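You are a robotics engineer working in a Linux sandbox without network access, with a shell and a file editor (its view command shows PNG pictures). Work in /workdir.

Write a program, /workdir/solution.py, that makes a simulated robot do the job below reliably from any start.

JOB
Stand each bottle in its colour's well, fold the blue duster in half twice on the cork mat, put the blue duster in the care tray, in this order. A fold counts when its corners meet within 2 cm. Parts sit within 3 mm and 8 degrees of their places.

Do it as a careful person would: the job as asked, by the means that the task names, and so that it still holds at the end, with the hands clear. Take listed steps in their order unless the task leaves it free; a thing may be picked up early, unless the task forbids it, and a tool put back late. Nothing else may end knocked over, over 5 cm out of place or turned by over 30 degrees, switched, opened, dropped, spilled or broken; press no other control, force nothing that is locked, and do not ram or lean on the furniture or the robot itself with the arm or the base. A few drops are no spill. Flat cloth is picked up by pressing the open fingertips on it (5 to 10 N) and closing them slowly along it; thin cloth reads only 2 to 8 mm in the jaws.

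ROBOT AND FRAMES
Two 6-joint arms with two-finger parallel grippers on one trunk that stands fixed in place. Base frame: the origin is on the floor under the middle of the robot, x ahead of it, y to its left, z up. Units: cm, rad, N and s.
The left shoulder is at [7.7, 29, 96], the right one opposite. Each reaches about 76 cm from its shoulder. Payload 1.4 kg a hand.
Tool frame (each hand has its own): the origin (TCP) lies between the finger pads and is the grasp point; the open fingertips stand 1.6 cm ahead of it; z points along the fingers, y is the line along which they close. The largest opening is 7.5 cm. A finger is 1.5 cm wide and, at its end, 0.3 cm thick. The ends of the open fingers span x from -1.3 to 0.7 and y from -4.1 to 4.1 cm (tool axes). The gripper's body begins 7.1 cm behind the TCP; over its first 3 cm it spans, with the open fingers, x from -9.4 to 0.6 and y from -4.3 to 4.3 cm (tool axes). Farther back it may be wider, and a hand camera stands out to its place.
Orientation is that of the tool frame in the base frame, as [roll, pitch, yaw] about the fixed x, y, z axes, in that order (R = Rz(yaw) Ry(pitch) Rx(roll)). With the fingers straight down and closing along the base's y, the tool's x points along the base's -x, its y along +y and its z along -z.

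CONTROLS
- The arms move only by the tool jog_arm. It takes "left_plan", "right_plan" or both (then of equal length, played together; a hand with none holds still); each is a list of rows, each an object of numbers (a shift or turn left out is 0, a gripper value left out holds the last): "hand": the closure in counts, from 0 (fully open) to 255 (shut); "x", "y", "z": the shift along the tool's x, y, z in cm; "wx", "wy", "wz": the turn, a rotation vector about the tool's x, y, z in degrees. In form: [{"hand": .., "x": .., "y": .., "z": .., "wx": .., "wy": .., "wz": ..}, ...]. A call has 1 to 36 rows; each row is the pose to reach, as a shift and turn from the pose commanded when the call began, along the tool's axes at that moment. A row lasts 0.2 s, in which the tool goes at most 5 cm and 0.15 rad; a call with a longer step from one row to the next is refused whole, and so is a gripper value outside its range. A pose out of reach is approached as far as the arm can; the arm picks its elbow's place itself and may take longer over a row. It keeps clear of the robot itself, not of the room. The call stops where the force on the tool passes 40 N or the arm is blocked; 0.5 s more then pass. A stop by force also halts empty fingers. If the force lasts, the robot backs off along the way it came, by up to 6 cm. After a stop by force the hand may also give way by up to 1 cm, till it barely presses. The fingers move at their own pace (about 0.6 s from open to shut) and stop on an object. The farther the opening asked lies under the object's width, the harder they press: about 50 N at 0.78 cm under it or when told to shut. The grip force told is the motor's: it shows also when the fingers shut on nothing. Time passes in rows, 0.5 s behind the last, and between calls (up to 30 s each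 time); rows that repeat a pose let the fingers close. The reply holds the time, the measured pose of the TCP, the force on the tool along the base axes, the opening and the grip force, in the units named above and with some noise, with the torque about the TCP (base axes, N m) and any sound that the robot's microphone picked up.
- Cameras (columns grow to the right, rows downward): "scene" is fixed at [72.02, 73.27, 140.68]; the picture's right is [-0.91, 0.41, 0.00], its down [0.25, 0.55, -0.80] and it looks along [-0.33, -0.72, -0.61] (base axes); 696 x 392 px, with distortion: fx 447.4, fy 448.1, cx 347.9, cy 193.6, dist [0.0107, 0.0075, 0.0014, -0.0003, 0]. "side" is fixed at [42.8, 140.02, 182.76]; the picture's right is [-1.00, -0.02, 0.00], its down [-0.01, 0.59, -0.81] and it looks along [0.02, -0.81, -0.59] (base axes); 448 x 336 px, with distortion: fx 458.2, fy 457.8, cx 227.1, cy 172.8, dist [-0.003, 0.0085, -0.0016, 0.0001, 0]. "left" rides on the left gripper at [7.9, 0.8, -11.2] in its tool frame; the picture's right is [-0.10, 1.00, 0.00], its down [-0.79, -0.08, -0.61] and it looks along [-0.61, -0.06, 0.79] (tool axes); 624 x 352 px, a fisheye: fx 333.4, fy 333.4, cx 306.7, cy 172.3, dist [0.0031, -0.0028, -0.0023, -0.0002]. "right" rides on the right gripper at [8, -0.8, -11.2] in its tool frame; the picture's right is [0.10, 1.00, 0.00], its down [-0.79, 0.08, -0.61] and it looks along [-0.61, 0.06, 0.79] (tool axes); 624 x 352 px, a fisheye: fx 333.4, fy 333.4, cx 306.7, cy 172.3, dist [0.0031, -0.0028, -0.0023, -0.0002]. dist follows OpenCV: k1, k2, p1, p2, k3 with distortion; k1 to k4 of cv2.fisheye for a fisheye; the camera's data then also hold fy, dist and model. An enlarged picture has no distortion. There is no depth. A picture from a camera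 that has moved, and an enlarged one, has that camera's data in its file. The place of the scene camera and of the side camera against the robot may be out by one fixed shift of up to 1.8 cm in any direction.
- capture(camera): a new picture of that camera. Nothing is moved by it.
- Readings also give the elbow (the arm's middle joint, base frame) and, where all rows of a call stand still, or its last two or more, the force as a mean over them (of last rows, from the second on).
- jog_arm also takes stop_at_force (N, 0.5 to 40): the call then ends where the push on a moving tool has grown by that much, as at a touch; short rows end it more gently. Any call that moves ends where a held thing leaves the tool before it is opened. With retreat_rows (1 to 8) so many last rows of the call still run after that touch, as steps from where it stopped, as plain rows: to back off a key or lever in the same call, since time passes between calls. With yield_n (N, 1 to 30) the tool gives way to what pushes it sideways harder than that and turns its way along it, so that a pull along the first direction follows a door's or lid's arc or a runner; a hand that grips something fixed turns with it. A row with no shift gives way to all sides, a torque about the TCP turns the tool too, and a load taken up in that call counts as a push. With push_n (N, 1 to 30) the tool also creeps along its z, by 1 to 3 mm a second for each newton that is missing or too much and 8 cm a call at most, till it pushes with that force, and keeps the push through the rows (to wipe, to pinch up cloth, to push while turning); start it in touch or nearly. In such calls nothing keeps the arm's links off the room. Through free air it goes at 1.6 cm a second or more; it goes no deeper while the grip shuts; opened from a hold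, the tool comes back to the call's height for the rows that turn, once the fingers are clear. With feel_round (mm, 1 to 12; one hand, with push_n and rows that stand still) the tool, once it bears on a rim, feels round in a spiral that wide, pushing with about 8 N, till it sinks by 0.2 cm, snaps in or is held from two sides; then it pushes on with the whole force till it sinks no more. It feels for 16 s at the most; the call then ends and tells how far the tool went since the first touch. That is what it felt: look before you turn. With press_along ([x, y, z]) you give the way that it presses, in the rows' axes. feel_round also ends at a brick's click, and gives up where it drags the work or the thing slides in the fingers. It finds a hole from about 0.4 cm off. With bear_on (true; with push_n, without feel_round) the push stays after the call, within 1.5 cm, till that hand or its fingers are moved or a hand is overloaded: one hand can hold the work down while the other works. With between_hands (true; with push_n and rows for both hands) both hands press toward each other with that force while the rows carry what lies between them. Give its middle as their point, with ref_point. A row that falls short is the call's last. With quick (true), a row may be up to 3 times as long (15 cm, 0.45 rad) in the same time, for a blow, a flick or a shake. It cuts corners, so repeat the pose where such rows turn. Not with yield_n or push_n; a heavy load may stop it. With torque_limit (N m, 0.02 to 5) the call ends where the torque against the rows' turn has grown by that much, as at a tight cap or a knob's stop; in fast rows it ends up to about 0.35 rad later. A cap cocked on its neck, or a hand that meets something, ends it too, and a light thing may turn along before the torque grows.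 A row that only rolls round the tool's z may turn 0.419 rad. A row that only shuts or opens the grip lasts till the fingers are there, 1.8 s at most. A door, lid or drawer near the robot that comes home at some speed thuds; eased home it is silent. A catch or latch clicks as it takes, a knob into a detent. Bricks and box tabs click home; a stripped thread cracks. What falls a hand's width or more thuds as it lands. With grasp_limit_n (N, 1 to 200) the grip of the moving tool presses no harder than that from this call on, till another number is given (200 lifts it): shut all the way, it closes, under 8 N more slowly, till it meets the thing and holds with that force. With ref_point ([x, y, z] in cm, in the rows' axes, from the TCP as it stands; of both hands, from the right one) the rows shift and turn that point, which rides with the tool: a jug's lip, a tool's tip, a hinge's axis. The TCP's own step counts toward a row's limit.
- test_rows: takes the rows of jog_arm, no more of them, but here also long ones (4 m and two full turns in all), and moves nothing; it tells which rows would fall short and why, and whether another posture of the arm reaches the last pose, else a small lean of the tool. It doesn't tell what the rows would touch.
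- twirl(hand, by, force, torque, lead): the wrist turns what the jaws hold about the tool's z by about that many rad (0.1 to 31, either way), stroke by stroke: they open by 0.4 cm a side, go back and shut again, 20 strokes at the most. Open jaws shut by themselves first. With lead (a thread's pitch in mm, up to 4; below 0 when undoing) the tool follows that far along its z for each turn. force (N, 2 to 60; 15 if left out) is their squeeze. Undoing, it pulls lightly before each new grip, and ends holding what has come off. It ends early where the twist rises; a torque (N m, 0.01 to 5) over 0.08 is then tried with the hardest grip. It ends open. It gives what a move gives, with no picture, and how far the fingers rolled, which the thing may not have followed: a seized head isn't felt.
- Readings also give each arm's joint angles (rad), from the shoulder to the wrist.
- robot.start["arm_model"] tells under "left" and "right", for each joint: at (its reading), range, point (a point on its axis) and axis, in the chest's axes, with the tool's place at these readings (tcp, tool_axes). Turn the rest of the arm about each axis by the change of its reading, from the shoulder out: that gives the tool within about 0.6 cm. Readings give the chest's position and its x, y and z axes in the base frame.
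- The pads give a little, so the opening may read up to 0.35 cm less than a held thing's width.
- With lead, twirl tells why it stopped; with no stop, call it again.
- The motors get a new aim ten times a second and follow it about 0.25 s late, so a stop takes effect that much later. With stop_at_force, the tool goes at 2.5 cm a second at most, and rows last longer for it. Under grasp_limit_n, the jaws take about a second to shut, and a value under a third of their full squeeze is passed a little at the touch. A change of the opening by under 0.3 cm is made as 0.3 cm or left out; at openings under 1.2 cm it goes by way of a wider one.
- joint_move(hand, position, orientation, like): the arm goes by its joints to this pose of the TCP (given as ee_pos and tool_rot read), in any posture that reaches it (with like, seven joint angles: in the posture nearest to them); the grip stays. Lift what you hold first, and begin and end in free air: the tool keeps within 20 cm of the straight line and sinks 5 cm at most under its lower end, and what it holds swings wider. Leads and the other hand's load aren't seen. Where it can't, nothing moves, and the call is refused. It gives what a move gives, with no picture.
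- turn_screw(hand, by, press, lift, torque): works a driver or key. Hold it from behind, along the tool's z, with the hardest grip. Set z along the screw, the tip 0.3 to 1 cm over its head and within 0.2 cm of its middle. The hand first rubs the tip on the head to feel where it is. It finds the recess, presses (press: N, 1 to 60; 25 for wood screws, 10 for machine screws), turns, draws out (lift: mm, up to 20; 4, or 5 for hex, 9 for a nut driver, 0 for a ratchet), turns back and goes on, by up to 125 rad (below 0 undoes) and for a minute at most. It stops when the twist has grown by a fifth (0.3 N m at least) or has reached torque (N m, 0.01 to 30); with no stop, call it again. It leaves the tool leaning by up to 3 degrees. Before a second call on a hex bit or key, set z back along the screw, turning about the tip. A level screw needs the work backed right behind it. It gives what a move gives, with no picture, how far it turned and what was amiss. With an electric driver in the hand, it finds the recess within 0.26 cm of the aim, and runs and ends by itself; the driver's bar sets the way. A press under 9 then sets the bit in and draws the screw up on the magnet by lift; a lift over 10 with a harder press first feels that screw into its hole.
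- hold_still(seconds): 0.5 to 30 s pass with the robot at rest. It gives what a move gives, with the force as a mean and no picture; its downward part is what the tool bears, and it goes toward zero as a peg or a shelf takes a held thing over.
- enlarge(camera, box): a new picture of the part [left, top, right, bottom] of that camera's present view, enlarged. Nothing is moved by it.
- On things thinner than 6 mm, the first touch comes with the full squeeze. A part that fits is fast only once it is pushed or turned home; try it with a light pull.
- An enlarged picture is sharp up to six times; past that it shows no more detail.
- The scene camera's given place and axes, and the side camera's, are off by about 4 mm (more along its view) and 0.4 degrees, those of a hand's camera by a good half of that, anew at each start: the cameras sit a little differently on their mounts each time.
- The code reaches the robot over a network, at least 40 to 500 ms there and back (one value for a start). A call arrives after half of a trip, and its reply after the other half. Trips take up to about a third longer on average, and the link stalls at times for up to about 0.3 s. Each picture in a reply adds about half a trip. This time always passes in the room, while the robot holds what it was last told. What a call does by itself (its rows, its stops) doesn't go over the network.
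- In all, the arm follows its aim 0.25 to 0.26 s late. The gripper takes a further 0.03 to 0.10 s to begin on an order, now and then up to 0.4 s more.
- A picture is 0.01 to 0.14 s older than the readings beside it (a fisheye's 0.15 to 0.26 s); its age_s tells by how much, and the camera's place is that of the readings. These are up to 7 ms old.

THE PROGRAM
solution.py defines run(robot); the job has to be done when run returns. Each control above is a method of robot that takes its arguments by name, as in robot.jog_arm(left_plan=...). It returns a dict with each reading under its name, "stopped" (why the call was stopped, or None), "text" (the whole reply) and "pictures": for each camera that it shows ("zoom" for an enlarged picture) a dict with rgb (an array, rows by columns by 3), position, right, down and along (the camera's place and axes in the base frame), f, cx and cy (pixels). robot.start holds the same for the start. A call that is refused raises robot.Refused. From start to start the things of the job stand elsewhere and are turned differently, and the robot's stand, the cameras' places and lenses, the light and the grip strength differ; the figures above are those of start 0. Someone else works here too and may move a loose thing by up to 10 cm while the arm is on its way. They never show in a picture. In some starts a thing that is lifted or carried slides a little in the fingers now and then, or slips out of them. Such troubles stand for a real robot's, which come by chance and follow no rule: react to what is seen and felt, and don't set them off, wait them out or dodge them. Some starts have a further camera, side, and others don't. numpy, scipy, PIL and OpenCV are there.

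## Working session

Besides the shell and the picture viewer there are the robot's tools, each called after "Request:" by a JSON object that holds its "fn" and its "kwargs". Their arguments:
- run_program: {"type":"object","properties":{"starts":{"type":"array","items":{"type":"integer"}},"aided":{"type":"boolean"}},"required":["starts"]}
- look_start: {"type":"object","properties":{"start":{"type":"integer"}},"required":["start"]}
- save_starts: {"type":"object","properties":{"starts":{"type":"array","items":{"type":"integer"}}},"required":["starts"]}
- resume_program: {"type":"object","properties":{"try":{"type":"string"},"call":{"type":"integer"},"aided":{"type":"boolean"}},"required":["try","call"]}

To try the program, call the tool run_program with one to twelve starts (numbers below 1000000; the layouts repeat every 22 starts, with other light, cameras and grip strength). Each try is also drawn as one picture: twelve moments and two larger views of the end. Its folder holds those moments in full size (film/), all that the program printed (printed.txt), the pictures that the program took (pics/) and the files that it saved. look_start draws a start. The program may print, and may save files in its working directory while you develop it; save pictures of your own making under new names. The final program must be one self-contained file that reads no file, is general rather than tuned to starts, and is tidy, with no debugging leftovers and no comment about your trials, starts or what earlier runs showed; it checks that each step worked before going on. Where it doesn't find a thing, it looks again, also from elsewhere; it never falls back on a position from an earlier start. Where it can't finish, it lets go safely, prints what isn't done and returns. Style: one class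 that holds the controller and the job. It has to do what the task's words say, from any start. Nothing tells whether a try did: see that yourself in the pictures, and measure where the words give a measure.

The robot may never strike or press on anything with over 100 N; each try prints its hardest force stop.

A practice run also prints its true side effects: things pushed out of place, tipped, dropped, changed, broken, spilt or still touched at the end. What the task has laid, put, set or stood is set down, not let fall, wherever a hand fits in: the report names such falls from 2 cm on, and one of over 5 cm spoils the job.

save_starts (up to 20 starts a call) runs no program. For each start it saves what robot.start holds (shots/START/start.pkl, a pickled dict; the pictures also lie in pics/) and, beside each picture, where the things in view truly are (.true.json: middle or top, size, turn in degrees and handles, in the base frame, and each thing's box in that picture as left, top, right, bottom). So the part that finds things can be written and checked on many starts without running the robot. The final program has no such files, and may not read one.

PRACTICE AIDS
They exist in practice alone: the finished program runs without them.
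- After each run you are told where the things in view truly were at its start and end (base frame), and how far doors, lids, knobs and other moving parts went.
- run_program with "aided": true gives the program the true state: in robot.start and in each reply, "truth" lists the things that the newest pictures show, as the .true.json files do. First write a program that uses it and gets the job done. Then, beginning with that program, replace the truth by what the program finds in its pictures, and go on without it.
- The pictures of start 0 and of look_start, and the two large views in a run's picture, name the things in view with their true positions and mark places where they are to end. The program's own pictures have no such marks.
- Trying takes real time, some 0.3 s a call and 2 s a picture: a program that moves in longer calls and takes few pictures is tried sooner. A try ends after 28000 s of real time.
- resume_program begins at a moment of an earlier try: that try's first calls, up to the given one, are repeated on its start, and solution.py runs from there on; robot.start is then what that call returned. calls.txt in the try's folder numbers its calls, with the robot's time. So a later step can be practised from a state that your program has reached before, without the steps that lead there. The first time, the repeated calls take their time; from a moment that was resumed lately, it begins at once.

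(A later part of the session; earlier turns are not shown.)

Request:
{"fn": "run_program", "kwargs": {"starts": [132,133,134,135,136,137,138,139,140,141,142,153], "aided": true}}

```text
start 132: the program ran to its end; ended at 308 s after 214 calls; force stops 0; side effects: none; picture: runs/089_start132/film.png
truly, at the start (base frame, cm): polish bottle middle [60.3, -3.1, 79.4], turned 21.0 degrees; fret oil bottle middle [45.8, -1.0, 79.4], turned -101.0 degrees; cleaner bottle middle [34.6, -4.4, 79.4], turned -170.0 degrees; blue duster middle [57.3, 24.2, 76.6], its own corners [[60.4, 27.3, 74.4], [51.8, 30.9, 74.4], [59.2, 29.2, 75.8], [55.2, 12.4, 74.4]], 18% lying open; cork mat top [53.0, 22.5, 74.3], turned -90.0 degrees; care tray top [44.0, -20.0, 74.6], turned -90.0 degrees; care tray middle [47.0, -20.0, 75.5], turned -90.0 degrees
truly, at the end (base frame, cm): polish bottle middle [60.3, -3.1, 79.4], turned 21.0 degrees; fret oil bottle middle [45.8, -1.0, 79.4], turned -100.0 degrees; cleaner bottle middle [34.6, -4.4, 79.4], turned -170.0 degrees; blue duster middle [48.3, 18.2, 74.4], its own corners [[34.0, 3.6, 74.4], [63.3, 4.1, 74.4], [62.4, 33.4, 74.5], [32.8, 32.0, 74.5]], 99% lying open; cork mat top [53.0, 22.5, 74.3], turned -90.0 degrees; care tray top [44.0, -20.0, 74.6], turned -90.0 degrees; care tray middle [47.0, -20.0, 75.5], turned -90.0 degrees; red plug middle [42.0, 54.2, 74.6], turned 90.0 degrees; white plug middle [51.6, 55.0, 74.6], turned 90.0 degrees; yellow plug middle [37.2, 55.2, 74.6], turned 90.0 degrees; green plug middle [46.8, 57.6, 74.6], turned 90.0 degrees
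")
job.Unfinished: the duster could not be folded and put in the tray

start 133: the program ran to its end; ended at 426 s after 254 calls; force stops 0; side effects: ck cloth is still touched; picture: runs/089_start133/film.png
truly, at the start (base frame, cm): polish bottle middle [36.6, -9.1, 79.4], turned -17.0 degrees; fret oil bottle middle [50.4, -6.0, 79.4], turned 73.0 degrees; cleaner bottle middle [56.0, -9.0, 79.4], turned -85.0 degrees; blue duster middle [54.5, 13.8, 76.4], its own corners [[59.6, 14.2, 74.4], [54.1, 20.9, 74.5], [54.9, 22.1, 79.4], [47.4, 2.8, 74.4]], 25% lying open; cork mat top [53.0, 17.5, 74.3], turned -90.0 degrees; care tray top [44.0, -25.0, 74.6], turned -90.0 degrees; care tray middle [47.0, -25.0, 75.5], turned -90.0 degrees
truly, at the end (base frame, cm): polish bottle middle [36.6, -9.1, 79.4], turned -17.0 degrees; fret oil bottle middle [57.4, -5.7, 75.8], turned 108.0 degrees; cleaner bottle middle [56.2, -9.9, 79.4], turned -86.0 degrees; blue duster middle [41.8, 12.7, 74.6], its own corners [[48.7, 27.3, 74.5], [48.6, -1.1, 74.4], [47.5, -2.3, 74.6], [48.6, 26.7, 74.4]], 48% lying open; cork mat top [53.0, 17.5, 74.3], turned -90.0 degrees; care tray top [44.0, -25.0, 74.6], turned -90.0 degrees; red plug middle [42.0, 49.2, 74.6], turned 90.0 degrees; care tray middle [47.0, -25.0, 75.5], turned -90.0 degrees; white plug middle [51.6, 50.0, 74.6], turned 90.0 degrees; yellow plug middle [37.2, 50.2, 74.6], turned 90.0 degrees; green plug middle [46.8, 52.6, 74.6], turned 90.0 degrees
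")
job.Unfinished: the duster could not be folded and put in the tray

start 134: the program ran to its end; ended at 308 s after 185 calls; force stops 0; side effects: ck cloth is still touched; picture: runs/089_start134/film.png
truly, at the start (base frame, cm): polish bottle middle [38.9, -4.4, 79.4], turned -165.0 degrees; fret oil bottle middle [68.2, -3.2, 79.4], turned 66.0 degrees; cleaner bottle middle [50.7, -3.7, 79.4], turned -107.0 degrees; blue duster middle [51.1, 23.3, 76.3], its own corners [[55.8, 24.5, 74.4], [50.4, 32.5, 74.4], [57.0, 26.4, 76.4], [45.1, 11.9, 74.4]], 22% lying open; cork mat top [53.0, 22.5, 74.3], turned -90.0 degrees; care tray top [44.0, -20.0, 74.6], turned -90.0 degrees; care tray middle [47.0, -20.0, 75.5], turned -90.0 degrees
truly, at the end (base frame, cm): polish bottle middle [43.1, -1.0, 75.8], turned 122.0 degrees; fret oil bottle middle [68.2, -3.2, 79.4], turned 66.0 degrees; cleaner bottle middle [50.7, -3.7, 79.4], turned -107.0 degrees; blue duster middle [48.5, 17.7, 74.8], its own corners [[61.6, 28.0, 77.2], [39.3, 31.4, 74.4], [32.7, 5.2, 74.9], [58.4, 4.0, 78.3]], 83% lying open; cork mat top [53.0, 22.5, 74.3], turned -90.0 degrees; care tray top [44.0, -20.0, 74.6], turned -90.0 degrees; care tray middle [47.0, -20.0, 75.5], turned -90.0 degrees; white plug middle [51.6, 55.0, 74.6], turned 90.0 degrees; red plug middle [42.0, 54.2, 74.6], turned 90.0 degrees; green plug middle [46.8, 57.6, 74.6], turned 90.0 degrees; yellow plug middle [37.2, 55.2, 74.6], turned 90.0 degrees
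")
job.Unfinished: the duster could not be folded and put in the tray

start 135: the program ran to its end; ended at 352 s after 218 calls; force stops 0; side effects: ck cloth is still touched; picture: runs/089_start135/film.png
truly, at the start (base frame, cm): polish bottle middle [26.8, -6.0, 79.4], turned -110.0 degrees; fret oil bottle middle [59.5, -8.3, 79.4], turned 10.0 degrees; cleaner bottle middle [36.2, -9.1, 79.4], turned -19.0 degrees; blue duster middle [51.9, 11.7, 76.5], its own corners [[57.0, 14.3, 74.4], [50.8, 20.2, 74.4], [39.7, 10.8, 74.4], [49.4, -0.3, 74.5]], 25% lying open; cork mat top [48.0, 17.5, 74.3], turned -90.0 degrees; care tray top [39.0, -25.0, 74.6], turned -90.0 degrees; care tray middle [42.0, -25.0, 75.5], turned -90.0 degrees; red plug middle [37.0, 49.2, 74.6], turned 90.0 degrees
truly, at the end (base frame, cm): polish bottle middle [26.2, -5.3, 79.4], turned -115.0 degrees; fret oil bottle middle [59.4, -8.2, 79.4], turned 10.0 degrees; cleaner bottle middle [28.4, -8.2, 75.8], turned 135.0 degrees; blue duster middle [54.1, 12.3, 75.0], its own corners [[46.3, 27.0, 74.4], [47.9, 25.8, 74.4], [50.6, -3.2, 74.4], [46.6, -1.7, 75.1]], 49% lying open; cork mat top [48.0, 17.5, 74.3], turned -90.0 degrees; care tray top [39.0, -25.0, 74.6], turned -90.0 degrees; white plug middle [46.6, 50.0, 74.6], turned 90.0 degrees; care tray middle [42.0, -25.0, 75.5], turned -90.0 degrees; red plug middle [37.0, 49.2, 74.6], turned 90.0 degrees; green plug middle [41.8, 52.6, 74.6], turned 90.0 degrees; yellow plug middle [32.2, 50.2, 74.6], turned 90.0 degrees
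")
job.Unfinished: the duster could not be folded and put in the tray

start 136: the program ran to its end; ended at 398 s after 243 calls; force stops 0; side effects: ck cloth is still touched; picture: runs/089_start136/film.png
truly, at the start (base frame, cm): polish bottle middle [37.4, -1.9, 79.4], turned 148.0 degrees; fret oil bottle middle [57.1, -3.9, 79.4], turned -33.0 degrees; cleaner bottle middle [44.4, -4.2, 79.4], turned -89.0 degrees; blue duster middle [61.3, 23.6, 76.3], its own corners [[66.2, 26.1, 74.7], [57.7, 30.4, 74.4], [67.0, 19.7, 77.0], [62.8, 12.9, 74.4]], 22% lying open; cork mat top [58.0, 22.5, 74.3], turned -90.0 degrees; care tray top [49.0, -20.0, 74.6], turned -90.0 degrees; care tray middle [52.0, -20.0, 75.5], turned -90.0 degrees; red plug middle [47.0, 54.2, 74.6], turned 90.0 degrees; yellow plug middle [42.2, 55.2, 74.6], turned 90.0 degrees
truly, at the end (base frame, cm): polish bottle middle [37.4, -1.8, 79.4], turned 151.0 degrees; fret oil bottle middle [57.8, -5.5, 79.4], turned -60.0 degrees; cleaner bottle middle [44.4, -4.2, 79.4], turned -89.0 degrees; blue duster middle [59.3, 17.8, 74.9], its own corners [[50.2, 31.9, 74.4], [52.6, 2.4, 74.4], [54.3, 3.2, 74.4], [54.9, 33.0, 75.0]], 49% lying open; cork mat top [58.0, 22.5, 74.3], turned -90.0 degrees; care tray top [49.0, -20.0, 74.6], turned -90.0 degrees; white plug middle [56.6, 55.0, 74.6], turned 90.0 degrees; care tray middle [52.0, -20.0, 75.5], turned -90.0 degrees; red plug middle [47.0, 54.2, 74.6], turned 90.0 degrees; green plug middle [51.8, 57.6, 74.6], turned 90.0 degrees; yellow plug middle [42.2, 55.2, 74.6], turned 90.0 degrees
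")
job.Unfinished: the duster could not be folded and put in the tray

start 137: the program ran to its end; ended at 445 s after 295 calls; force stops 0; side effects: ck cloth is still touched; picture: runs/089_start137/film.png
truly, at the start (base frame, cm): polish bottle middle [43.8, -18.8, 79.4], turned 171.0 degrees; fret oil bottle middle [65.6, -21.1, 79.4], turned -22.0 degrees; cleaner bottle middle [34.6, -19.6, 79.4], turned -89.0 degrees; blue duster middle [57.9, 6.8, 76.3], its own corners [[62.2, 9.3, 74.4], [54.8, 17.7, 75.1], [61.8, 12.3, 78.0], [55.3, -4.3, 74.6]], 20% lying open; cork mat top [53.0, 7.5, 74.3], turned -90.0 degrees; care tray top [44.0, -35.0, 74.6], turned -90.0 degrees; care tray middle [47.0, -35.0, 75.5], turned -90.0 degrees; red plug middle [42.0, 39.2, 74.6], turned 90.0 degrees; yellow plug middle [37.2, 40.2, 74.6], turned 90.0 degrees
truly, at the end (base frame, cm): polish bottle middle [43.8, -18.8, 79.4], turned 171.0 degrees; fret oil bottle middle [65.6, -21.1, 79.4], turned -22.0 degrees; cleaner bottle middle [34.6, -19.6, 79.4], turned -89.0 degrees; blue duster middle [43.3, 2.9, 74.7], its own corners [[49.5, -10.8, 75.7], [51.0, 16.9, 74.7], [50.5, 16.9, 74.4], [47.9, -12.5, 74.9]], 48% lying open; cork mat top [53.0, 7.5, 74.3], turned -90.0 degrees; care tray top [44.0, -35.0, 74.6], turned -90.0 degrees; red plug middle [42.0, 39.2, 74.6], turned 90.0 degrees; white plug middle [51.6, 40.0, 74.6], turned 90.0 degrees; yellow plug middle [37.2, 40.2, 74.6], turned 90.0 degrees; care tray middle [47.0, -35.0, 75.5], turned -90.0 degrees; green plug middle [46.8, 42.6, 74.6], turned 90.0 degrees
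")
job.Unfinished: the duster could not be folded and put in the tray

start 138: the program ran to its end; ended at 465 s after 310 calls; force stops 0; side effects: ck cloth is still touched; picture: runs/089_start138/film.png
truly, at the start (base frame, cm): polish bottle middle [38.0, -14.0, 79.4], turned 101.0 degrees; fret oil bottle middle [56.8, -13.3, 79.4], turned 69.0 degrees; cleaner bottle middle [31.1, -12.1, 79.4], turned -44.0 degrees; blue duster middle [42.4, 9.8, 76.3], its own corners [[46.7, 12.6, 74.4], [38.6, 17.5, 74.4], [48.0, 14.9, 77.4], [41.0, -2.4, 74.5]], 21% lying open; cork mat top [48.0, 12.5, 74.3], turned -90.0 degrees; care tray top [39.0, -30.0, 74.6], turned -90.0 degrees; care tray middle [42.0, -30.0, 75.5], turned -90.0 degrees
truly, at the end (base frame, cm): polish bottle middle [38.0, -14.0, 79.4], turned 101.0 degrees; fret oil bottle middle [56.7, -13.6, 79.4], turned 69.0 degrees; cleaner bottle middle [31.1, -12.1, 79.4], turned -44.0 degrees; blue duster middle [42.1, 8.2, 74.6], its own corners [[48.6, -6.8, 74.4], [49.3, -5.1, 74.8], [49.3, 22.6, 75.1], [49.1, 22.4, 74.9]], 49% lying open; cork mat top [48.0, 12.5, 74.3], turned -90.0 degrees; care tray top [39.0, -30.0, 74.6], turned -90.0 degrees; red plug middle [37.0, 44.2, 74.6], turned 90.0 degrees; yellow plug middle [32.2, 45.2, 74.6], turned 90.0 degrees; white plug middle [46.6, 45.0, 74.6], turned 90.0 degrees; care tray middle [42.0, -30.0, 75.5], turned -90.0 degrees; green plug middle [41.8, 47.6, 74.6], turned 90.0 degrees
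")
job.Unfinished: the duster could not be folded and put in the tray

start 139: the program ran to its end; ended at 431 s after 227 calls; force stops 0; side effects: ck cloth is still touched; picture: runs/089_start139/film.png
truly, at the start (base frame, cm): polish bottle middle [58.4, -8.8, 79.4], turned 146.0 degrees; fret oil bottle middle [48.4, -8.1, 79.4], turned -87.0 degrees; cleaner bottle middle [40.6, -8.2, 79.4], turned 144.0 degrees; blue duster middle [44.8, 15.0, 76.7], its own corners [[49.9, 16.2, 74.4], [46.0, 26.1, 75.4], [51.0, 19.2, 79.0], [37.0, 4.3, 74.4]], 23% lying open; care tray top [39.0, -25.0, 74.6], turned -90.0 degrees; care tray middle [42.0, -25.0, 75.5], turned -90.0 degrees
truly, at the end (base frame, cm): polish bottle middle [102.9, -18.6, 75.8], turned 177.0 degrees; fret oil bottle middle [47.5, -10.2, 77.7], turned -91.0 degrees; cleaner bottle middle [40.6, -8.2, 79.4], turned 144.0 degrees; blue duster middle [40.6, 12.4, 74.7], its own corners [[47.9, 26.6, 75.1], [47.2, 26.2, 74.4], [45.7, -2.4, 74.4], [46.8, -1.4, 74.9]], 48% lying open; cork mat top [48.0, 17.5, 74.3], turned -90.0 degrees; care tray top [39.0, -25.0, 74.6], turned -90.0 degrees; white plug middle [46.6, 50.0, 74.6], turned 90.0 degrees; red plug middle [37.0, 49.2, 74.6], turned 90.0 degrees; green plug middle [41.8, 52.6, 74.6], turned 90.0 degrees; yellow plug middle [32.2, 50.2, 74.6], turned 90.0 degrees; care tray middle [42.0, -25.0, 75.5], turned -90.0 degrees
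")
job.Unfinished: the duster could not be folded and put in the tray

start 140: the program ran to its end; ended at 408 s after 284 calls; force stops 0; side effects: ck cloth is still touched; picture: runs/089_start140/film.png
truly, at the start (base frame, cm): polish bottle middle [38.1, -13.2, 79.4], turned -179.0 degrees; fret oil bottle middle [50.8, -12.9, 79.4], turned -22.0 degrees; cleaner bottle middle [30.2, -11.8, 79.4], turned 33.0 degrees; blue duster middle [52.9, 13.8, 75.9], its own corners [[55.2, 16.8, 74.4], [46.4, 18.3, 74.7], [55.9, 18.8, 75.4], [56.6, 1.1, 74.5]], 22% lying open; cork mat top [53.0, 12.5, 74.3], turned -90.0 degrees; care tray top [44.0, -30.0, 74.6], turned -90.0 degrees; care tray middle [47.0, -30.0, 75.5], turned -90.0 degrees
truly, at the end (base frame, cm): polish bottle middle [38.1, -13.2, 79.4], turned -178.0 degrees; fret oil bottle middle [50.8, -12.9, 79.4], turned -22.0 degrees; cleaner bottle middle [30.2, -11.8, 79.4], turned 33.0 degrees; blue duster middle [53.8, 9.1, 75.0], its own corners [[45.3, -5.0, 74.4], [46.4, -4.6, 74.5], [50.5, 24.7, 74.4], [48.3, 23.9, 74.4]], 45% lying open; cork mat top [53.0, 12.5, 74.3], turned -90.0 degrees; care tray top [44.0, -30.0, 74.6], turned -90.0 degrees; white plug middle [51.6, 45.0, 74.6], turned 90.0 degrees; care tray middle [47.0, -30.0, 75.5], turned -90.0 degrees; red plug middle [42.0, 44.2, 74.6], turned 90.0 degrees; yellow plug middle [37.2, 45.2, 74.6], turned 90.0 degrees
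")
job.Unfinished: the duster could not be folded and put in the tray

start 141: the program ran to its end; ended at 451 s after 277 calls; force stops 0; side effects: none; picture: runs/089_start141/film.png
truly, at the start (base frame, cm): polish bottle middle [47.5, -8.2, 79.4], turned -12.0 degrees; fret oil bottle middle [54.3, -7.8, 79.4], turned -166.0 degrees; cleaner bottle middle [30.9, -8.2, 79.4], turned -16.0 degrees; blue duster middle [55.9, 14.8, 76.5], its own corners [[58.8, 17.9, 74.4], [50.9, 21.9, 74.8], [61.1, 16.2, 75.6], [56.1, 0.3, 74.5]], 20% lying open; cork mat top [53.0, 17.5, 74.3], turned -90.0 degrees; care tray top [44.0, -25.0, 74.6], turned -90.0 degrees; care tray middle [47.0, -25.0, 75.5], turned -90.0 degrees
truly, at the end (base frame, cm): polish bottle middle [47.5, -8.1, 79.4], turned -12.0 degrees; fret oil bottle middle [54.3, -7.9, 79.4], turned -166.0 degrees; cleaner bottle middle [30.9, -8.2, 79.4], turned -16.0 degrees; blue duster middle [42.1, 13.6, 74.6], its own corners [[48.0, -0.5, 74.4], [47.5, -1.5, 75.4], [50.3, 27.0, 75.7], [49.5, 26.9, 75.2]], 50% lying open; cork mat top [53.0, 17.5, 74.3], turned -90.0 degrees; care tray top [44.0, -25.0, 74.6], turned -90.0 degrees; white plug middle [51.6, 50.0, 74.6], turned 90.0 degrees; red plug middle [42.0, 49.2, 74.6], turned 90.0 degrees; green plug middle [46.8, 52.6, 74.6], turned 90.0 degrees; yellow plug middle [37.2, 50.2, 74.6], turned 90.0 degrees; care tray middle [47.0, -25.0, 75.5], turned -90.0 degrees
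")
job.Unfinished: the duster could not be folded and put in the tray

start 142: the program ran to its end; ended at 457 s after 273 calls; force stops 0; side effects: ck cloth is still touched; picture: runs/089_start142/film.png
truly, at the start (base frame, cm): polish bottle middle [32.8, -7.0, 79.4], turned 170.0 degrees; fret oil bottle middle [39.6, -8.7, 79.4], turned 59.0 degrees; cleaner bottle middle [25.4, -8.4, 79.4], turned 154.0 degrees; blue duster middle [47.6, 14.9, 76.4], its own corners [[50.7, 17.2, 74.4], [42.5, 23.2, 74.4], [51.4, 21.6, 76.2], [45.7, 3.2, 74.4]], 20% lying open; cork mat top [43.0, 17.5, 74.3], turned -90.0 degrees; care tray top [34.0, -25.0, 74.6], turned -90.0 degrees; care tray middle [37.0, -25.0, 75.5], turned -90.0 degrees
truly, at the end (base frame, cm): polish bottle middle [34.4, -10.5, 77.7], turned 179.0 degrees; fret oil bottle middle [39.6, -8.7, 79.4], turned 59.0 degrees; cleaner bottle middle [25.4, -8.4, 79.4], turned 154.0 degrees; blue duster middle [42.0, 13.0, 74.6], its own corners [[47.9, -1.9, 74.4], [48.6, -1.1, 74.9], [49.1, 27.9, 75.0], [48.7, 26.7, 74.8]], 49% lying open; cork mat top [43.0, 17.5, 74.3], turned -90.0 degrees; care tray top [34.0, -25.0, 74.6], turned -90.0 degrees; red plug middle [32.0, 49.2, 74.6], turned 90.0 degrees; white plug middle [41.6, 50.0, 74.6], turned 90.0 degrees; care tray middle [37.0, -25.0, 75.5], turned -90.0 degrees; yellow plug middle [27.2, 50.2, 74.6], turned 90.0 degrees; green plug middle [36.8, 52.6, 74.6], turned 90.0 degrees
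")
job.Unfinished: the duster could not be folded and put in the tray

start 153: the program ran to its end; ended at 463 s after 279 calls; force stops 1, the hardest at 40 N; side effects: ck cloth is still touched; picture: runs/089_start153/film.png
truly, at the start (base frame, cm): polish bottle middle [36.7, -16.1, 79.4], turned 9.0 degrees; fret oil bottle middle [56.8, -18.7, 79.4], turned 40.0 degrees; cleaner bottle middle [46.0, -18.0, 79.4], turned 161.0 degrees; blue duster middle [64.0, 3.7, 75.8], its own corners [[68.5, 5.3, 74.4], [62.2, 11.3, 74.4], [55.9, 7.1, 74.4], [61.5, -8.9, 74.4]], 28% lying open; cork mat top [58.0, 7.5, 74.3], turned -90.0 degrees; care tray top [49.0, -35.0, 74.6], turned -90.0 degrees; care tray middle [52.0, -35.0, 75.5], turned -90.0 degrees; yellow plug middle [42.2, 40.2, 74.6], turned 90.0 degrees; red plug middle [47.0, 39.2, 74.6], turned 90.0 degrees
truly, at the end (base frame, cm): polish bottle middle [35.1, -22.6, 75.8], turned -14.0 degrees; fret oil bottle middle [57.2, -20.9, 79.4], turned 40.0 degrees; cleaner bottle middle [46.0, -18.0, 79.4], turned 161.0 degrees; blue duster middle [45.5, 2.5, 74.9], its own corners [[51.1, -11.9, 74.4], [51.7, -10.9, 74.6], [54.0, 15.0, 75.1], [52.5, 13.9, 74.9]], 43% lying open; cork mat top [58.0, 7.5, 74.3], turned -90.0 degrees; care tray top [49.0, -35.0, 74.6], turned -90.0 degrees; red plug middle [47.0, 39.2, 74.6], turned 90.0 degrees; white plug middle [56.6, 40.0, 74.6], turned 90.0 degrees; care tray middle [52.0, -35.0, 75.5], turned -90.0 degrees; yellow plug middle [42.2, 40.2, 74.6], turned 90.0 degrees; green plug middle [51.8, 42.6, 74.6], turned 90.0 degrees
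")
job.Unfinished: the duster could not be folded and put in the tray
```

```bash
cd /workdir && cat src/50_duster.py src/60_fold.py
```

```text
    # ------------------------------------------------------------ seeing the duster

    def duster_votes(self, view, grid):
        """For cells on the mat's plane: 1 where a view shows the duster, -1 where it shows none."""
        rgb = np.nan_to_num(sample(view.rgb, project(view, at_height(grid, self.mat[2] + 0.1))))
        warm, light = warmth(rgb), rgb.sum(-1)
        inside = MAT_SIDE / 2 - abs((grid - self.mat[:2]) @ turn(UP * self.mat_yaw)[:2, :2]).max(-1)
        bare = np.where(inside > 0.3, warm > 0.06, (warm > -0.07) & (light > 220) & (light < 560))
        return (warm < -0.08).astype(np.float32) - bare

    def look_at_duster(self, hands=("left",)):
        """Map the duster from the fixed cameras and these hands' cameras."""
        grid = plane_grid(self.duster_place, 34, MAP_STEP)
        around = at_height(rectangle(self.duster_place, 0, 50), self.mat[2])
        views = [self.look_closer(name, around) for name in self.fixed]
        views += [self.look(hand) for hand in hands]
        votes = np.array([self.duster_votes(view, grid) for view in views])
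        mask = ndimage.binary_opening((votes.max(0) > 0) & (votes.min(0) >= 0), iterations=2)
        parts, count = ndimage.label(mask)
        if count == 0:
            return None
        mask = ndimage.binary_fill_holes(parts == 1 + np.bincount(parts[mask])[1:].argmax())
        return make_map(grid, mask, ~votes.any(0), views)

    def overlook(self, hand, point):
        """A pose from which a hand's camera sees the place past its own fingers."""
        base = self.arms[hand].base[:2]
        place = base + unit(point - base) * np.clip(norm(point - base) - 19, 20, 42)
        place[1] = min(place[1], -8) if hand == "right" else max(place[1], 12)
        return self.reachable(hand, at_height(place, self.mat[2] + 29), 0.2)

    def survey_duster(self, keeper=None):
        """Stand back and map the duster; look from elsewhere too where a part is hidden.

        The `keeper` is a hand that goes on holding it."""
        free = [hand for hand in HANDS if hand != keeper]
        for attempt, hands in enumerate((free[:1], free[:1], free)):
            place = self.work_place() + [6, DUSTER_SIDE / 2] if keeper else self.duster_place
            self.travel({hand: self.overlook(hand, place) if hand in hands
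                         else self.lookout(hand, 0.1) for hand in free}, FULL_OPENING)
            duster = self.look_at_duster(hands)
            if duster is not None:
                self.duster_place = duster.middle
                if keeper or duster.hidden < 3 or attempt == 2:
                    return duster
        raise Unfinished("the duster was not found")

    def shift_seen(self, hand, duster, point, sight):
        """How far a hand's camera sees the duster's outline, within `sight` of a point, off the
        map's; or None if the duster isn't there any more."""
        view, flat, reach = self.look(hand), box_of(duster).filled > 0.95, 6
        missing = (self.duster_votes(view, duster.grid)[duster.mask] < 0).mean()
        votes = self.duster_votes(view, plane_grid(point, sight, MAP_STEP))
        depth = duster.depth_at(plane_grid(point, sight + reach * MAP_STEP, MAP_STEP))
        match = cv2.matchTemplate(np.sign(depth).astype(np.float32), votes, cv2.TM_CCORR)
        depth = depth[reach:-reach, reach:-reach]
        misfit = (abs(votes).sum() - match) / 2 / (abs(votes[abs(depth) < 0.5]).sum() + 1)
        shifts = -plane_grid(np.zeros(2), reach * MAP_STEP, MAP_STEP)
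        best = (misfit + 0.04 * norm(shifts) ** 2).argmin()
        self.note("seen", hand, shifts.reshape(-1, 2)[best], misfit.flat[best], misfit[reach, reach], missing)
        if flat and missing > 0.08:
            return None
        if misfit.flat[best] < 0.45:
            return shifts.reshape(-1, 2)[best]
        return np.zeros(2) if (votes[depth > 0] < 0).mean() < 0.2 and misfit.flat[best] < 3 - 2 * flat else None

    # ------------------------------------------------------------ pinching the duster

    def on_mat(self, place, height=0.0):
        return at_height(place, self.mat[2] + height)

    def pinch_stances(self, spots, holding=()):
        """The stances in which hands pinch at their spots, or None if there are none. A hand
        that is `holding` the duster keeps its fingertips in place and leans to make room."""
        places = [{hand: self.tip(hand) for hand in holding} for _ in range(2 + bool(holding))]
        wishes = {hand: self.stance(hand) for hand in holding}
        for hand, spot in spots.items():
            outward = self.outward(hand, spot.anchor)
            facing = 0.6 * outward + wrap(bearing(spot.inward) + np.pi / 2 - 0.6 * outward, np.pi)
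            places[0][hand] = self.on_mat(spot.anchor - spot.inward * spot.slide * spot.width / 2, 1.5)
            places[1][hand] = self.on_mat(spot.anchor + 0.5 * direction(outward), -0.5)
            for place in places[2:]:
                place[hand] = places[0][hand] + 4 * UP
            wishes[hand] = upright(facing if spot.facing is None else spot.facing)
        stances, lack = self.stances_for(places, wishes, level=spots)
        self.note("stances", {h: np.degrees(v).round() for h, v in stances.items()}, lack, *[np.degrees(wishes[h][2]) for h in spots])
        fit = all(norm(stances[hand][:2]) < 1.05 and abs(stances[hand][2] - wishes[hand][2]) < 0.85
                  for hand in spots)
        return stances if fit and lack < 0.9 else None

    def hover(self, places, height, stances):
        """Poses that hold hands' fingertips over places on the mat."""
        return {hand: self.tip_pose(self.on_mat(place, height), stances[hand])
                for hand, place in places.items()}

    def press(self, hand, spot):
        """Bear on the duster and shut the fingers; in a scoop, the outer one does the sliding
        and is kept lower by the thickness of the layers.

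        The wrist is turned against the give that the push causes in it."""
        (position, axes), tip, arm = self.pose(hand), self.tip(hand), self.arms[hand]
        wrist = forward(arm, inverse(arm, position, axes)[0])[2][3]
        hinge = at_height(across(direction(self.outward(hand, wrist))), 0)
        spin = -WRIST_GIVE * spot.push * (np.cross(tip - wrist, UP) @ hinge) * hinge
        swing, down = np.cross(spin, position - wrist), (self.mat[2] - 0.8 - tip[2]) * UP
        closing = at_height(unit(axes[:2, 1]) * np.sign(axes[:2, 1] @ spot.inward), 0)

        def row(sunk, braced, opening, step, led):
            tilt = turn(np.cross(closing, UP) * np.arcsin(step / max(opening, 2.2)) * min(2 * sunk, 1))
            still = tip + closing * (spot.slide * spot.width / 2 + led) + max(step, 0) * UP
            moved = still - tilt @ (tip - position + closing * spot.slide * opening / 2) - position
            return make_row((moved + down * sunk + swing * braced) @ axes,
                            turn_vector(turn(spin * braced) @ tilt) @ axes, opening)

        step = -0.4 if spot.lead else spot.step
        rows = [row(sunk, braced, spot.width, step, 0)
                for sunk, braced in ((0.25, 0), (0.5, 0), (0.75, 0.1), (1, 0.5), *[(1, 1)] * 4)]
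        if spot.lead:
            rows += [row(1, 1, spot.width, step, spot.lead * part) for part in (0.25, 0.5, 0.75, 1, 1, 1)]
            rows += [row(1, 1, spot.width, part, spot.lead) for part in (0, *[spot.step] * 3)]
        rows += [row(1, 1, opening, spot.step, spot.lead)
                 for opening in np.linspace(spot.width, spot.end, int(abs(spot.width - spot.end) / 0.55) + 1)[1:]]
        self.jog({hand: rows}, push_n=spot.push, press_along=(-UP @ axes).tolist(), grasp_limit_n=200)
        if not spot.end:
            self.set_fingers([hand], 0)
        return swing, spin

    def ease_up(self, braces, height):
        """Take back the push and the wrists' turn of a pinch, and lift by about this height."""
        plans = {}
        for hand, (swing, spin) in braces.items():
            axes = self.pose(hand)[1]
            plans[hand] = [make_row(part * ((height + 2) * UP - swing) @ axes, -part * spin @ axes)
                           for part in (0.33, 0.67, 1)]
        self.jog(plans)

    def pinch(self, spots, stances, duster, lift=2.5):
        """Pinch the duster at a spot for each hand and lift it a little. Tells whether all hold it."""
        for hand in stances.keys() - spots.keys():
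            if norm(stances[hand] - self.stance(hand)) > 0.05:
                self.move({hand: [self.tip_pose(self.tip(hand), stances[hand])]})
        places = {}
        for hand, spot in spots.items():
            closing = unit(stance_axes(stances[hand])[:2, 1])
            places[hand] = spot.anchor - closing * np.sign(closing @ spot.inward) * spot.slide * spot.width / 2
        above = self.stances_for([{hand: self.on_mat(places[hand], 7) for hand in spots}], stances, stances)[0]
        self.travel(self.hover(places, 7, above), max(spot.width for spot in spots.values()))
        for hand, spot in spots.items():
            shift = self.shift_seen(hand, duster, places[hand], spot.sight)
            if shift is None or norm(self.tip(hand)[:2] - places[hand]) > 4:
                return False
            places[hand] += shift
        for height in (2.0, 0.9):
            self.move({hand: [pose] for hand, pose in self.hover(places, height, stances).items()}, speed=2.5)
        if any(norm(self.tip(hand) - self.on_mat(places[hand])) > 3.5 for hand in spots):
            return False
        braces = {}
        for hand, spot in spots.items():
            self.note("tip off", hand, self.tip(hand) - self.on_mat(places[hand]), self.stance(hand))
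            braces[hand] = self.press(hand, spot)
            self.note("pressed", hand, self.tip(hand) - self.on_mat(spot.anchor))
        self.ease_up(braces, lift)
        self.note("lifted", *[self.opening(hand) for hand in spots], *[self.tip(h) - self.on_mat(p.anchor) for h, p in spots.items()])
        return self.holds_duster(*spots)

    def try_pinch(self, spots, duster, lift=2.5, holding=()):
        stances = self.pinch_stances(spots, holding)
        self.planned(duster, spots)
        return stances is not None and self.pinch(spots, stances, duster, lift)

    def holds_duster(self, *hands):
        return all(0.06 < self.opening(hand) < 2.5 for hand in hands)

    def sweep(self, lanes, way, path, wishes, speed=2.5):
        """Lead fingertips side by side along a way, through distances from their lanes' starts
        and heights over the mat."""
        return self.lead({hand: [self.on_mat(start + distance * way, height) for distance, height in path]
                          for hand, start in lanes.items()}, wishes, speed)

    def release(self, wipes, opening=2.5):
        """Open hands, stroke the tips that they held flat by these shifts, and lift them clear."""
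        stances = {hand: self.stance(hand) for hand in wipes}
        self.set_fingers(wipes, opening)
        self.lead({hand: [self.tip(hand) + at_height(wipe, 0), self.tip(hand) + at_height(1.2 * wipe, 6)]
                   for hand, wipe in wipes.items()}, stances, speed=2.5)

    def let_go(self, hands):
        """Set down what these hands may hold of the duster, open them and lift them clear."""
        holders = [hand for hand in hands if self.holds_duster(hand)]
        self.sweep({hand: self.tip(hand)[:2] for hand in holders}, AHEAD, [(0, 1.5)], None)
        if low := [hand for hand in hands if self.tip(hand)[2] < self.mat[2] + 5]:
            self.release({hand: 2 * AHEAD * (hand in holders) for hand in low}, 4.5)

    # ------------------------------------------------------------ opening and folding the duster

    def work_place(self):
        """Where the open duster's near right corner belongs: on the mat, with all in reach."""
        corner = rectangle(self.mat, self.mat_yaw, MAT_SIDE - 2.6)[0]
        return np.array([max(corner[0], self.arms["right"].base[0] + 28), corner[1]])

    def hang(self, wishes):
        """Lift the duster clear of the mat, square it to the robot and pull it taut.

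        Returns the span between the hands, or 0 if only one holds it."""
        tips = np.array([self.tip(hand) for hand in wishes])
        first, half = tips.mean(0), (tips[0] - tips[-1]) * [0.5, 0.5, 0]
        last = self.on_mat(self.work_place() + [-6, DUSTER_SIDE / 2], DUSTER_SIDE + 3.5)
        spin = UP * wrap(np.pi / 2 - bearing(half))
        self.lead({hand: [first + (last - first) * [part ** 2, part, np.sin(part * np.pi / 2)]
                          + side * turn(spin * part) @ half for part in (0.25, 0.5, 0.75, 1)]
                   for hand, side in zip(wishes, (1, -1))}, wishes)
        if self.holds_duster(*HANDS):
            half = np.array([0, 0.7 * DUSTER_SIDE, 0])
            self.lead({"left": [last + half], "right": [last - half]}, wishes, stop_at_force=6)
        return norm(self.tip("left") - self.tip("right")) * self.holds_duster(*HANDS)

    def draw_out(self, wishes, by_corners):
        """Hang the duster up and draw it out over the mat, as far as what hangs under the hands
        is long: away from the robot, so that its free corners come to lie near.

        If it is held `by_corners` and these are a side apart, lay it down toward the robot and
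        let go of it."""
        span = self.hang(wishes) - 0.7
        if idle := [hand for hand in HANDS if not self.holds_duster(hand)]:
            self.travel({hand: self.lookout(hand, 0.1) for hand in idle}, FULL_OPENING)
        right = self.work_place() + [0, 9 if idle else np.clip((DUSTER_SIDE - span) / 2, -2, 5)]
        lanes = {"left": right + [0, 6 if idle else max(span, 18)], "right": right}
        lanes = {hand: lanes[hand] for hand in HANDS if hand not in idle}
        self.duster_place = self.work_place() + DUSTER_SIDE / 2
        if by_corners and 23 < span < DUSTER_SIDE:
            self.sweep(lanes, AHEAD, DRAW_BACK[:2], wishes, 3.5)
            self.sweep(lanes, AHEAD, DRAW_BACK[2:], {hand: wish + [self.v["lean0"], 0, 0] for hand, wish in wishes.items()}, 3.5)
            self.stage("laid0", at=self.duster_place, size=32)
            self.release({hand: self.v["wipe0"] * np.array([-1, side]) for hand, side in SIDES.items()}, 3.0)
        else:
            path = DRAW_BY_CORNER if idle else DRAW_BY_DIAGONAL if span > DUSTER_SIDE else DRAW_BY_EDGE
            self.sweep(lanes, AHEAD, path, wishes, 3.5)

    def take_tip(self, hand, duster, cost, holding, bite):
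        """Pinch the best tip of the outline that the hand can reach. Tells whether there was one."""
        for tip in tips_by(duster, cost)[:3]:
            spots = {hand: spot_at_tip(duster, tip, bite)}
            apart = all(norm(spots[hand].anchor - self.tip(other)[:2]) > 8 for other in holding)
            if stances := apart and self.pinch_stances(spots, holding):
                self.planned(duster, spots)
                self.pinch(spots, stances, duster, 1.5)
                return True
        return False

    def spread(self, duster, keeper):
        """Hang the duster up by two tips and draw it out. Returns the hand that still holds it.

        What hangs lowest and then trails is a corner. The free hand takes that, and the other
        lets go in its turn, till the two hold the ends of one edge."""
        if keeper:
            hand, held = HANDS[keeper == "left"], self.tip(keeper)
            order = keeper, hand
            for again in (False, True):
                duster = self.survey_duster(keeper) if again else duster
                if (not self.take_tip(hand, duster, lambda p: p[:, 0] + 0.15 * abs(p[:, 1] - held[1]), [keeper], self.v['bite'] + 0.6 * again)
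                        or self.holds_duster(hand)):
                    break
            if not self.holds_duster(hand):
                return None
            by_corners, self.holds_corner = self.holds_corner, True
        else:
            by_corners = self.holds_corner = duster.area > 0.8 * DUSTER_SIDE ** 2
            order = "right", "left"
            for hand, side in zip(order, (1, -1)):
                self.take_tip(hand, duster, lambda p: 0.5 * p[:, 0] + side * p[:, 1],
                              list(filter(self.holds_duster, HANDS)), self.v['bite0'])
        holders = list(filter(self.holds_duster, HANDS))
        if not holders:
            return None
        spin = wrap(np.pi / 2 - bearing(self.tip("left") - self.tip("right"))) * (len(holders) - 1)
        if len(holders) == 1:
            other = HANDS[holders == ["left"]]
            self.travel({other: self.lookout(other, 0.1)}, FULL_OPENING)
        self.draw_out({hand: upright(np.clip(self.stance(hand)[2] + spin, -1.2, 1.2)) for hand in holders},
                      by_corners)
        holders = list(filter(self.holds_duster, order))
        self.let_go(holders[:-1])
        return holders[-1] if holders else None

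    def fold_in_half(self, duster, box):
        """Pinch the open duster at both ends of its middle line and lift that, so that the halves
        hang side by side; then lay them down toward the robot. Tells whether it came to that."""
        if not self.try_pinch({hand: ridge(box.at(0.5, 0.5 + side * 0.43), box.left, facing=bearing(-side * box.left))
                               for hand, side in SIDES.items()}, duster):
            return False
        self.stage("pinched1")
        span = norm(self.tip("left") - self.tip("right"))
        right = self.work_place() + [0, (DUSTER_SIDE - span) / 2]
        lanes = {"left": right + [0, span], "right": right}
        wishes = {hand: upright(-side * np.pi / 2) for hand, side in SIDES.items()}
        self.sweep(lanes, AHEAD, [(16, 9), (17, 17.5)], {hand: wish + [0.2, 0, 0] for hand, wish in wishes.items()}, 3)
        self.stage("hung1")
        self.sweep(lanes, AHEAD, [(15.5, 14), (11, 8), (6, 4), (2.5, 2.5)],
                   {hand: wish + [0.5, 0, 0] for hand, wish in wishes.items()}, 3)
        held = self.holds_duster(*HANDS)
        self.release(dict.fromkeys(HANDS, -1.5 * AHEAD), 3.0)
        self.duster_place = self.work_place() + [HALF_SIDE / 2, DUSTER_SIDE / 2]
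        return held

    def iron_corners(self, duster, box):
        """Stroke the open duster's curled corners flat: one finger holds, the other goes outward."""
        for shares in ((1, 1), (1, 0), (0, 1), (0, 0)):
            hand, (short, inward) = HANDS[1 - shares[1]], shortfall(duster, box, shares)
            self.short(box, shares, short, "before")
            if short > self.v["short"]:
                start = max(5.6, 2 * short + 1.5)
                spot = scoop(box.at(*shares), inward, start, 1.3, step=-0.1, end=min(start - self.v["stop"], 7.3))
                self.try_pinch({hand: spot}, duster, 3.0)
                self.stage("ironed", at=box.at(*shares), size=16)
                self.short(box, shares, short, "after")
                self.travel({hand: self.lookout(hand, 0.1)}, FULL_OPENING)

    def pinch_layers(self, hand, spots, duster, holding=()):
        """Pinch at one spot after the other till the jaws read more than one layer."""
        for spot in spots:
            if self.holds_duster(hand):
                self.release({hand: np.zeros(2)}, 2.5)
            if self.try_pinch({hand: spot}, duster, 1.0, holding) and self.opening(hand) > TWO_LAYERS:
                return True
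            self.stage("thin", at=spot.anchor, size=14)
        return False

    def fold_strip(self, duster, box):
        """Fold the halved duster in the same way, and lay it down toward the tray. Tells whether
        it came to that."""
        v = self.v
        crease, rim = (box.at(share, 0.5) + v["bias2"] * box.left for share in (0, 1))
        aside = {"left": self.on_mat(rim + 13 * box.left, 9)}
        stance = self.stances_for([aside], {"left": np.r_[-0.3 * box.left, bearing(-box.left)]})[0]["left"]
        self.travel({"left": self.tip_pose(aside["left"], stance)}, 4.0)
        if not self.try_pinch({"right": scoop(crease, box.ahead, 1.5, 3.6, step=0.2, sight=17)}, duster, 1.0):
            return False
        spots = [scoop(rim, -box.ahead, bite, bite + lead + 1.0, step=step, lead=lead, sight=17) for bite, lead, step, _ in v["rims"]]
        for spot, rim_values in zip(spots, v["rims"]):
            spot.push = rim_values[3]
        if not self.pinch_layers("left", spots, duster, ["right"]):
            return False
        self.stage("pinched2", at=duster.middle, size=26)
        span = norm(self.tip("left") - self.tip("right")) + v["taut"]
        near = self.work_place() + [2.5, 0]
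        lanes, way = {"left": near + [span, 0], "right": near}, across(AHEAD)
        wishes = {hand: self.stance(hand) - [0, 0, bearing(box.ahead)] for hand in HANDS}
        self.sweep(lanes, way, [(15, 9), (15.5, 17.5)], wishes, 3)
        self.stage("hung2", at=near + [6, 15], size=30)
        self.sweep(lanes, way, [(14, 14), (9.5, 8), (4.5, 4), (v["end2"], 2.3)], wishes, 3)
        self.stage("laid2", at=near + [6, 8], size=22)
        held = self.holds_duster(*HANDS)
        self.release(dict.fromkeys(HANDS, -1.0 * way), 2.5)
        self.duster_place = near + [HALF_SIDE / 2 - 1.5, HALF_SIDE / 2 + 1]
        return held

    def stow(self, duster, box):
        """Take the folded duster by its last crease and draw it over the rim into the tray.

        Tells whether it came to that."""
        rim = box.at(self.v["part3"], 0)
        spots = [scoop(rim, box.left, bite, bite + 2.1, bearing(box.ahead), step=0.3) for bite in self.v["bites3"]]
        self.pinch_layers("right", spots, duster)
        if not self.holds_duster("right"):
            return False
        self.stage("pinched3", at=duster.middle, size=22)
        self.sweep({"right": self.tip("right")[:2]}, -box.left, [(3, 3), (9, 6)], {"right": self.stance("right")})
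        self.find_tray([self.look(name) for name in self.fixed])
        ahead = direction(self.tray.yaw)
        way = -across(ahead)
        self.sweep({"right": self.tray.bed + (self.v["part3"] - 0.5) * HALF_SIDE * ahead}, way,
                   [(-12, 6), (-7.5, 5), (-4, 3.5), (self.v["end3"], 2.4)],
                   {"right": np.r_[-0.5 * way, self.tray.yaw]})
        held = self.holds_duster("right")
        self.duster_place = self.tray.bed
        self.stage("in3")
        self.release({"right": self.v["wipe3"] * way}, 3.0)
        return held

    def look_into_tray(self):
        self.travel({"right": self.reachable("right", at_height(self.tray.bed - [8, 0], self.bench + 22), 0.0)}, FULL_OPENING)
        return self.look_at_duster(["right"])

    def fold_and_stow_duster(self):
        folds, keeper, ironed = 0, None, False
        for _ in range(self.rounds):
            if self.state["t"] > self.v["until"] + 120 * folds:
                break
            if not keeper:
                self.let_go(HANDS)
            duster = self.survey_duster(keeper)
            box = box_of(duster)
            shown = folds_shown(box)
            self.note("BOX", folds, keeper, shown, box.at(0, 0) - self.mat[:2], np.degrees(bearing(box.ahead)), box.size, box.filled)
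            self.stage("survey%d" % folds, at=duster.middle, size=32)
            if keeper and duster.area > 0.7 * DUSTER_SIDE ** 2:
                keeper = None
            elif folds == 2 and box.size.max() < 19:
                self.save()
                self.peek("left", box.at(1, 1))
                if self.stow(duster, box):
                    box = box_of(self.look_into_tray())
                    self.note("BOX tray", box.at(0.5, 0.5) - self.tray.bed, np.degrees(bearing(box.ahead)), box.size, box.filled)
                    self.stage("tray", at=self.tray.bed, size=26)
                    return
            elif folds and shown == 1:
                self.save()
                folds = 1 + self.fold_strip(duster, box)
            elif shown == 0 and not keeper and not ironed and max(shortfall(duster, box, c)[0] for c in SQUARE + 0.5) > self.v["short"]:
                self.iron_corners(duster, box)
                ironed = True
            elif shown == 0 and not keeper:
                self.save()
                folds = int(self.fold_in_half(duster, box))
            else:
                folds, ironed, keeper = 0, False, self.spread(duster, keeper)
        raise Unfinished("the duster could not be folded and put in the tray")
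```

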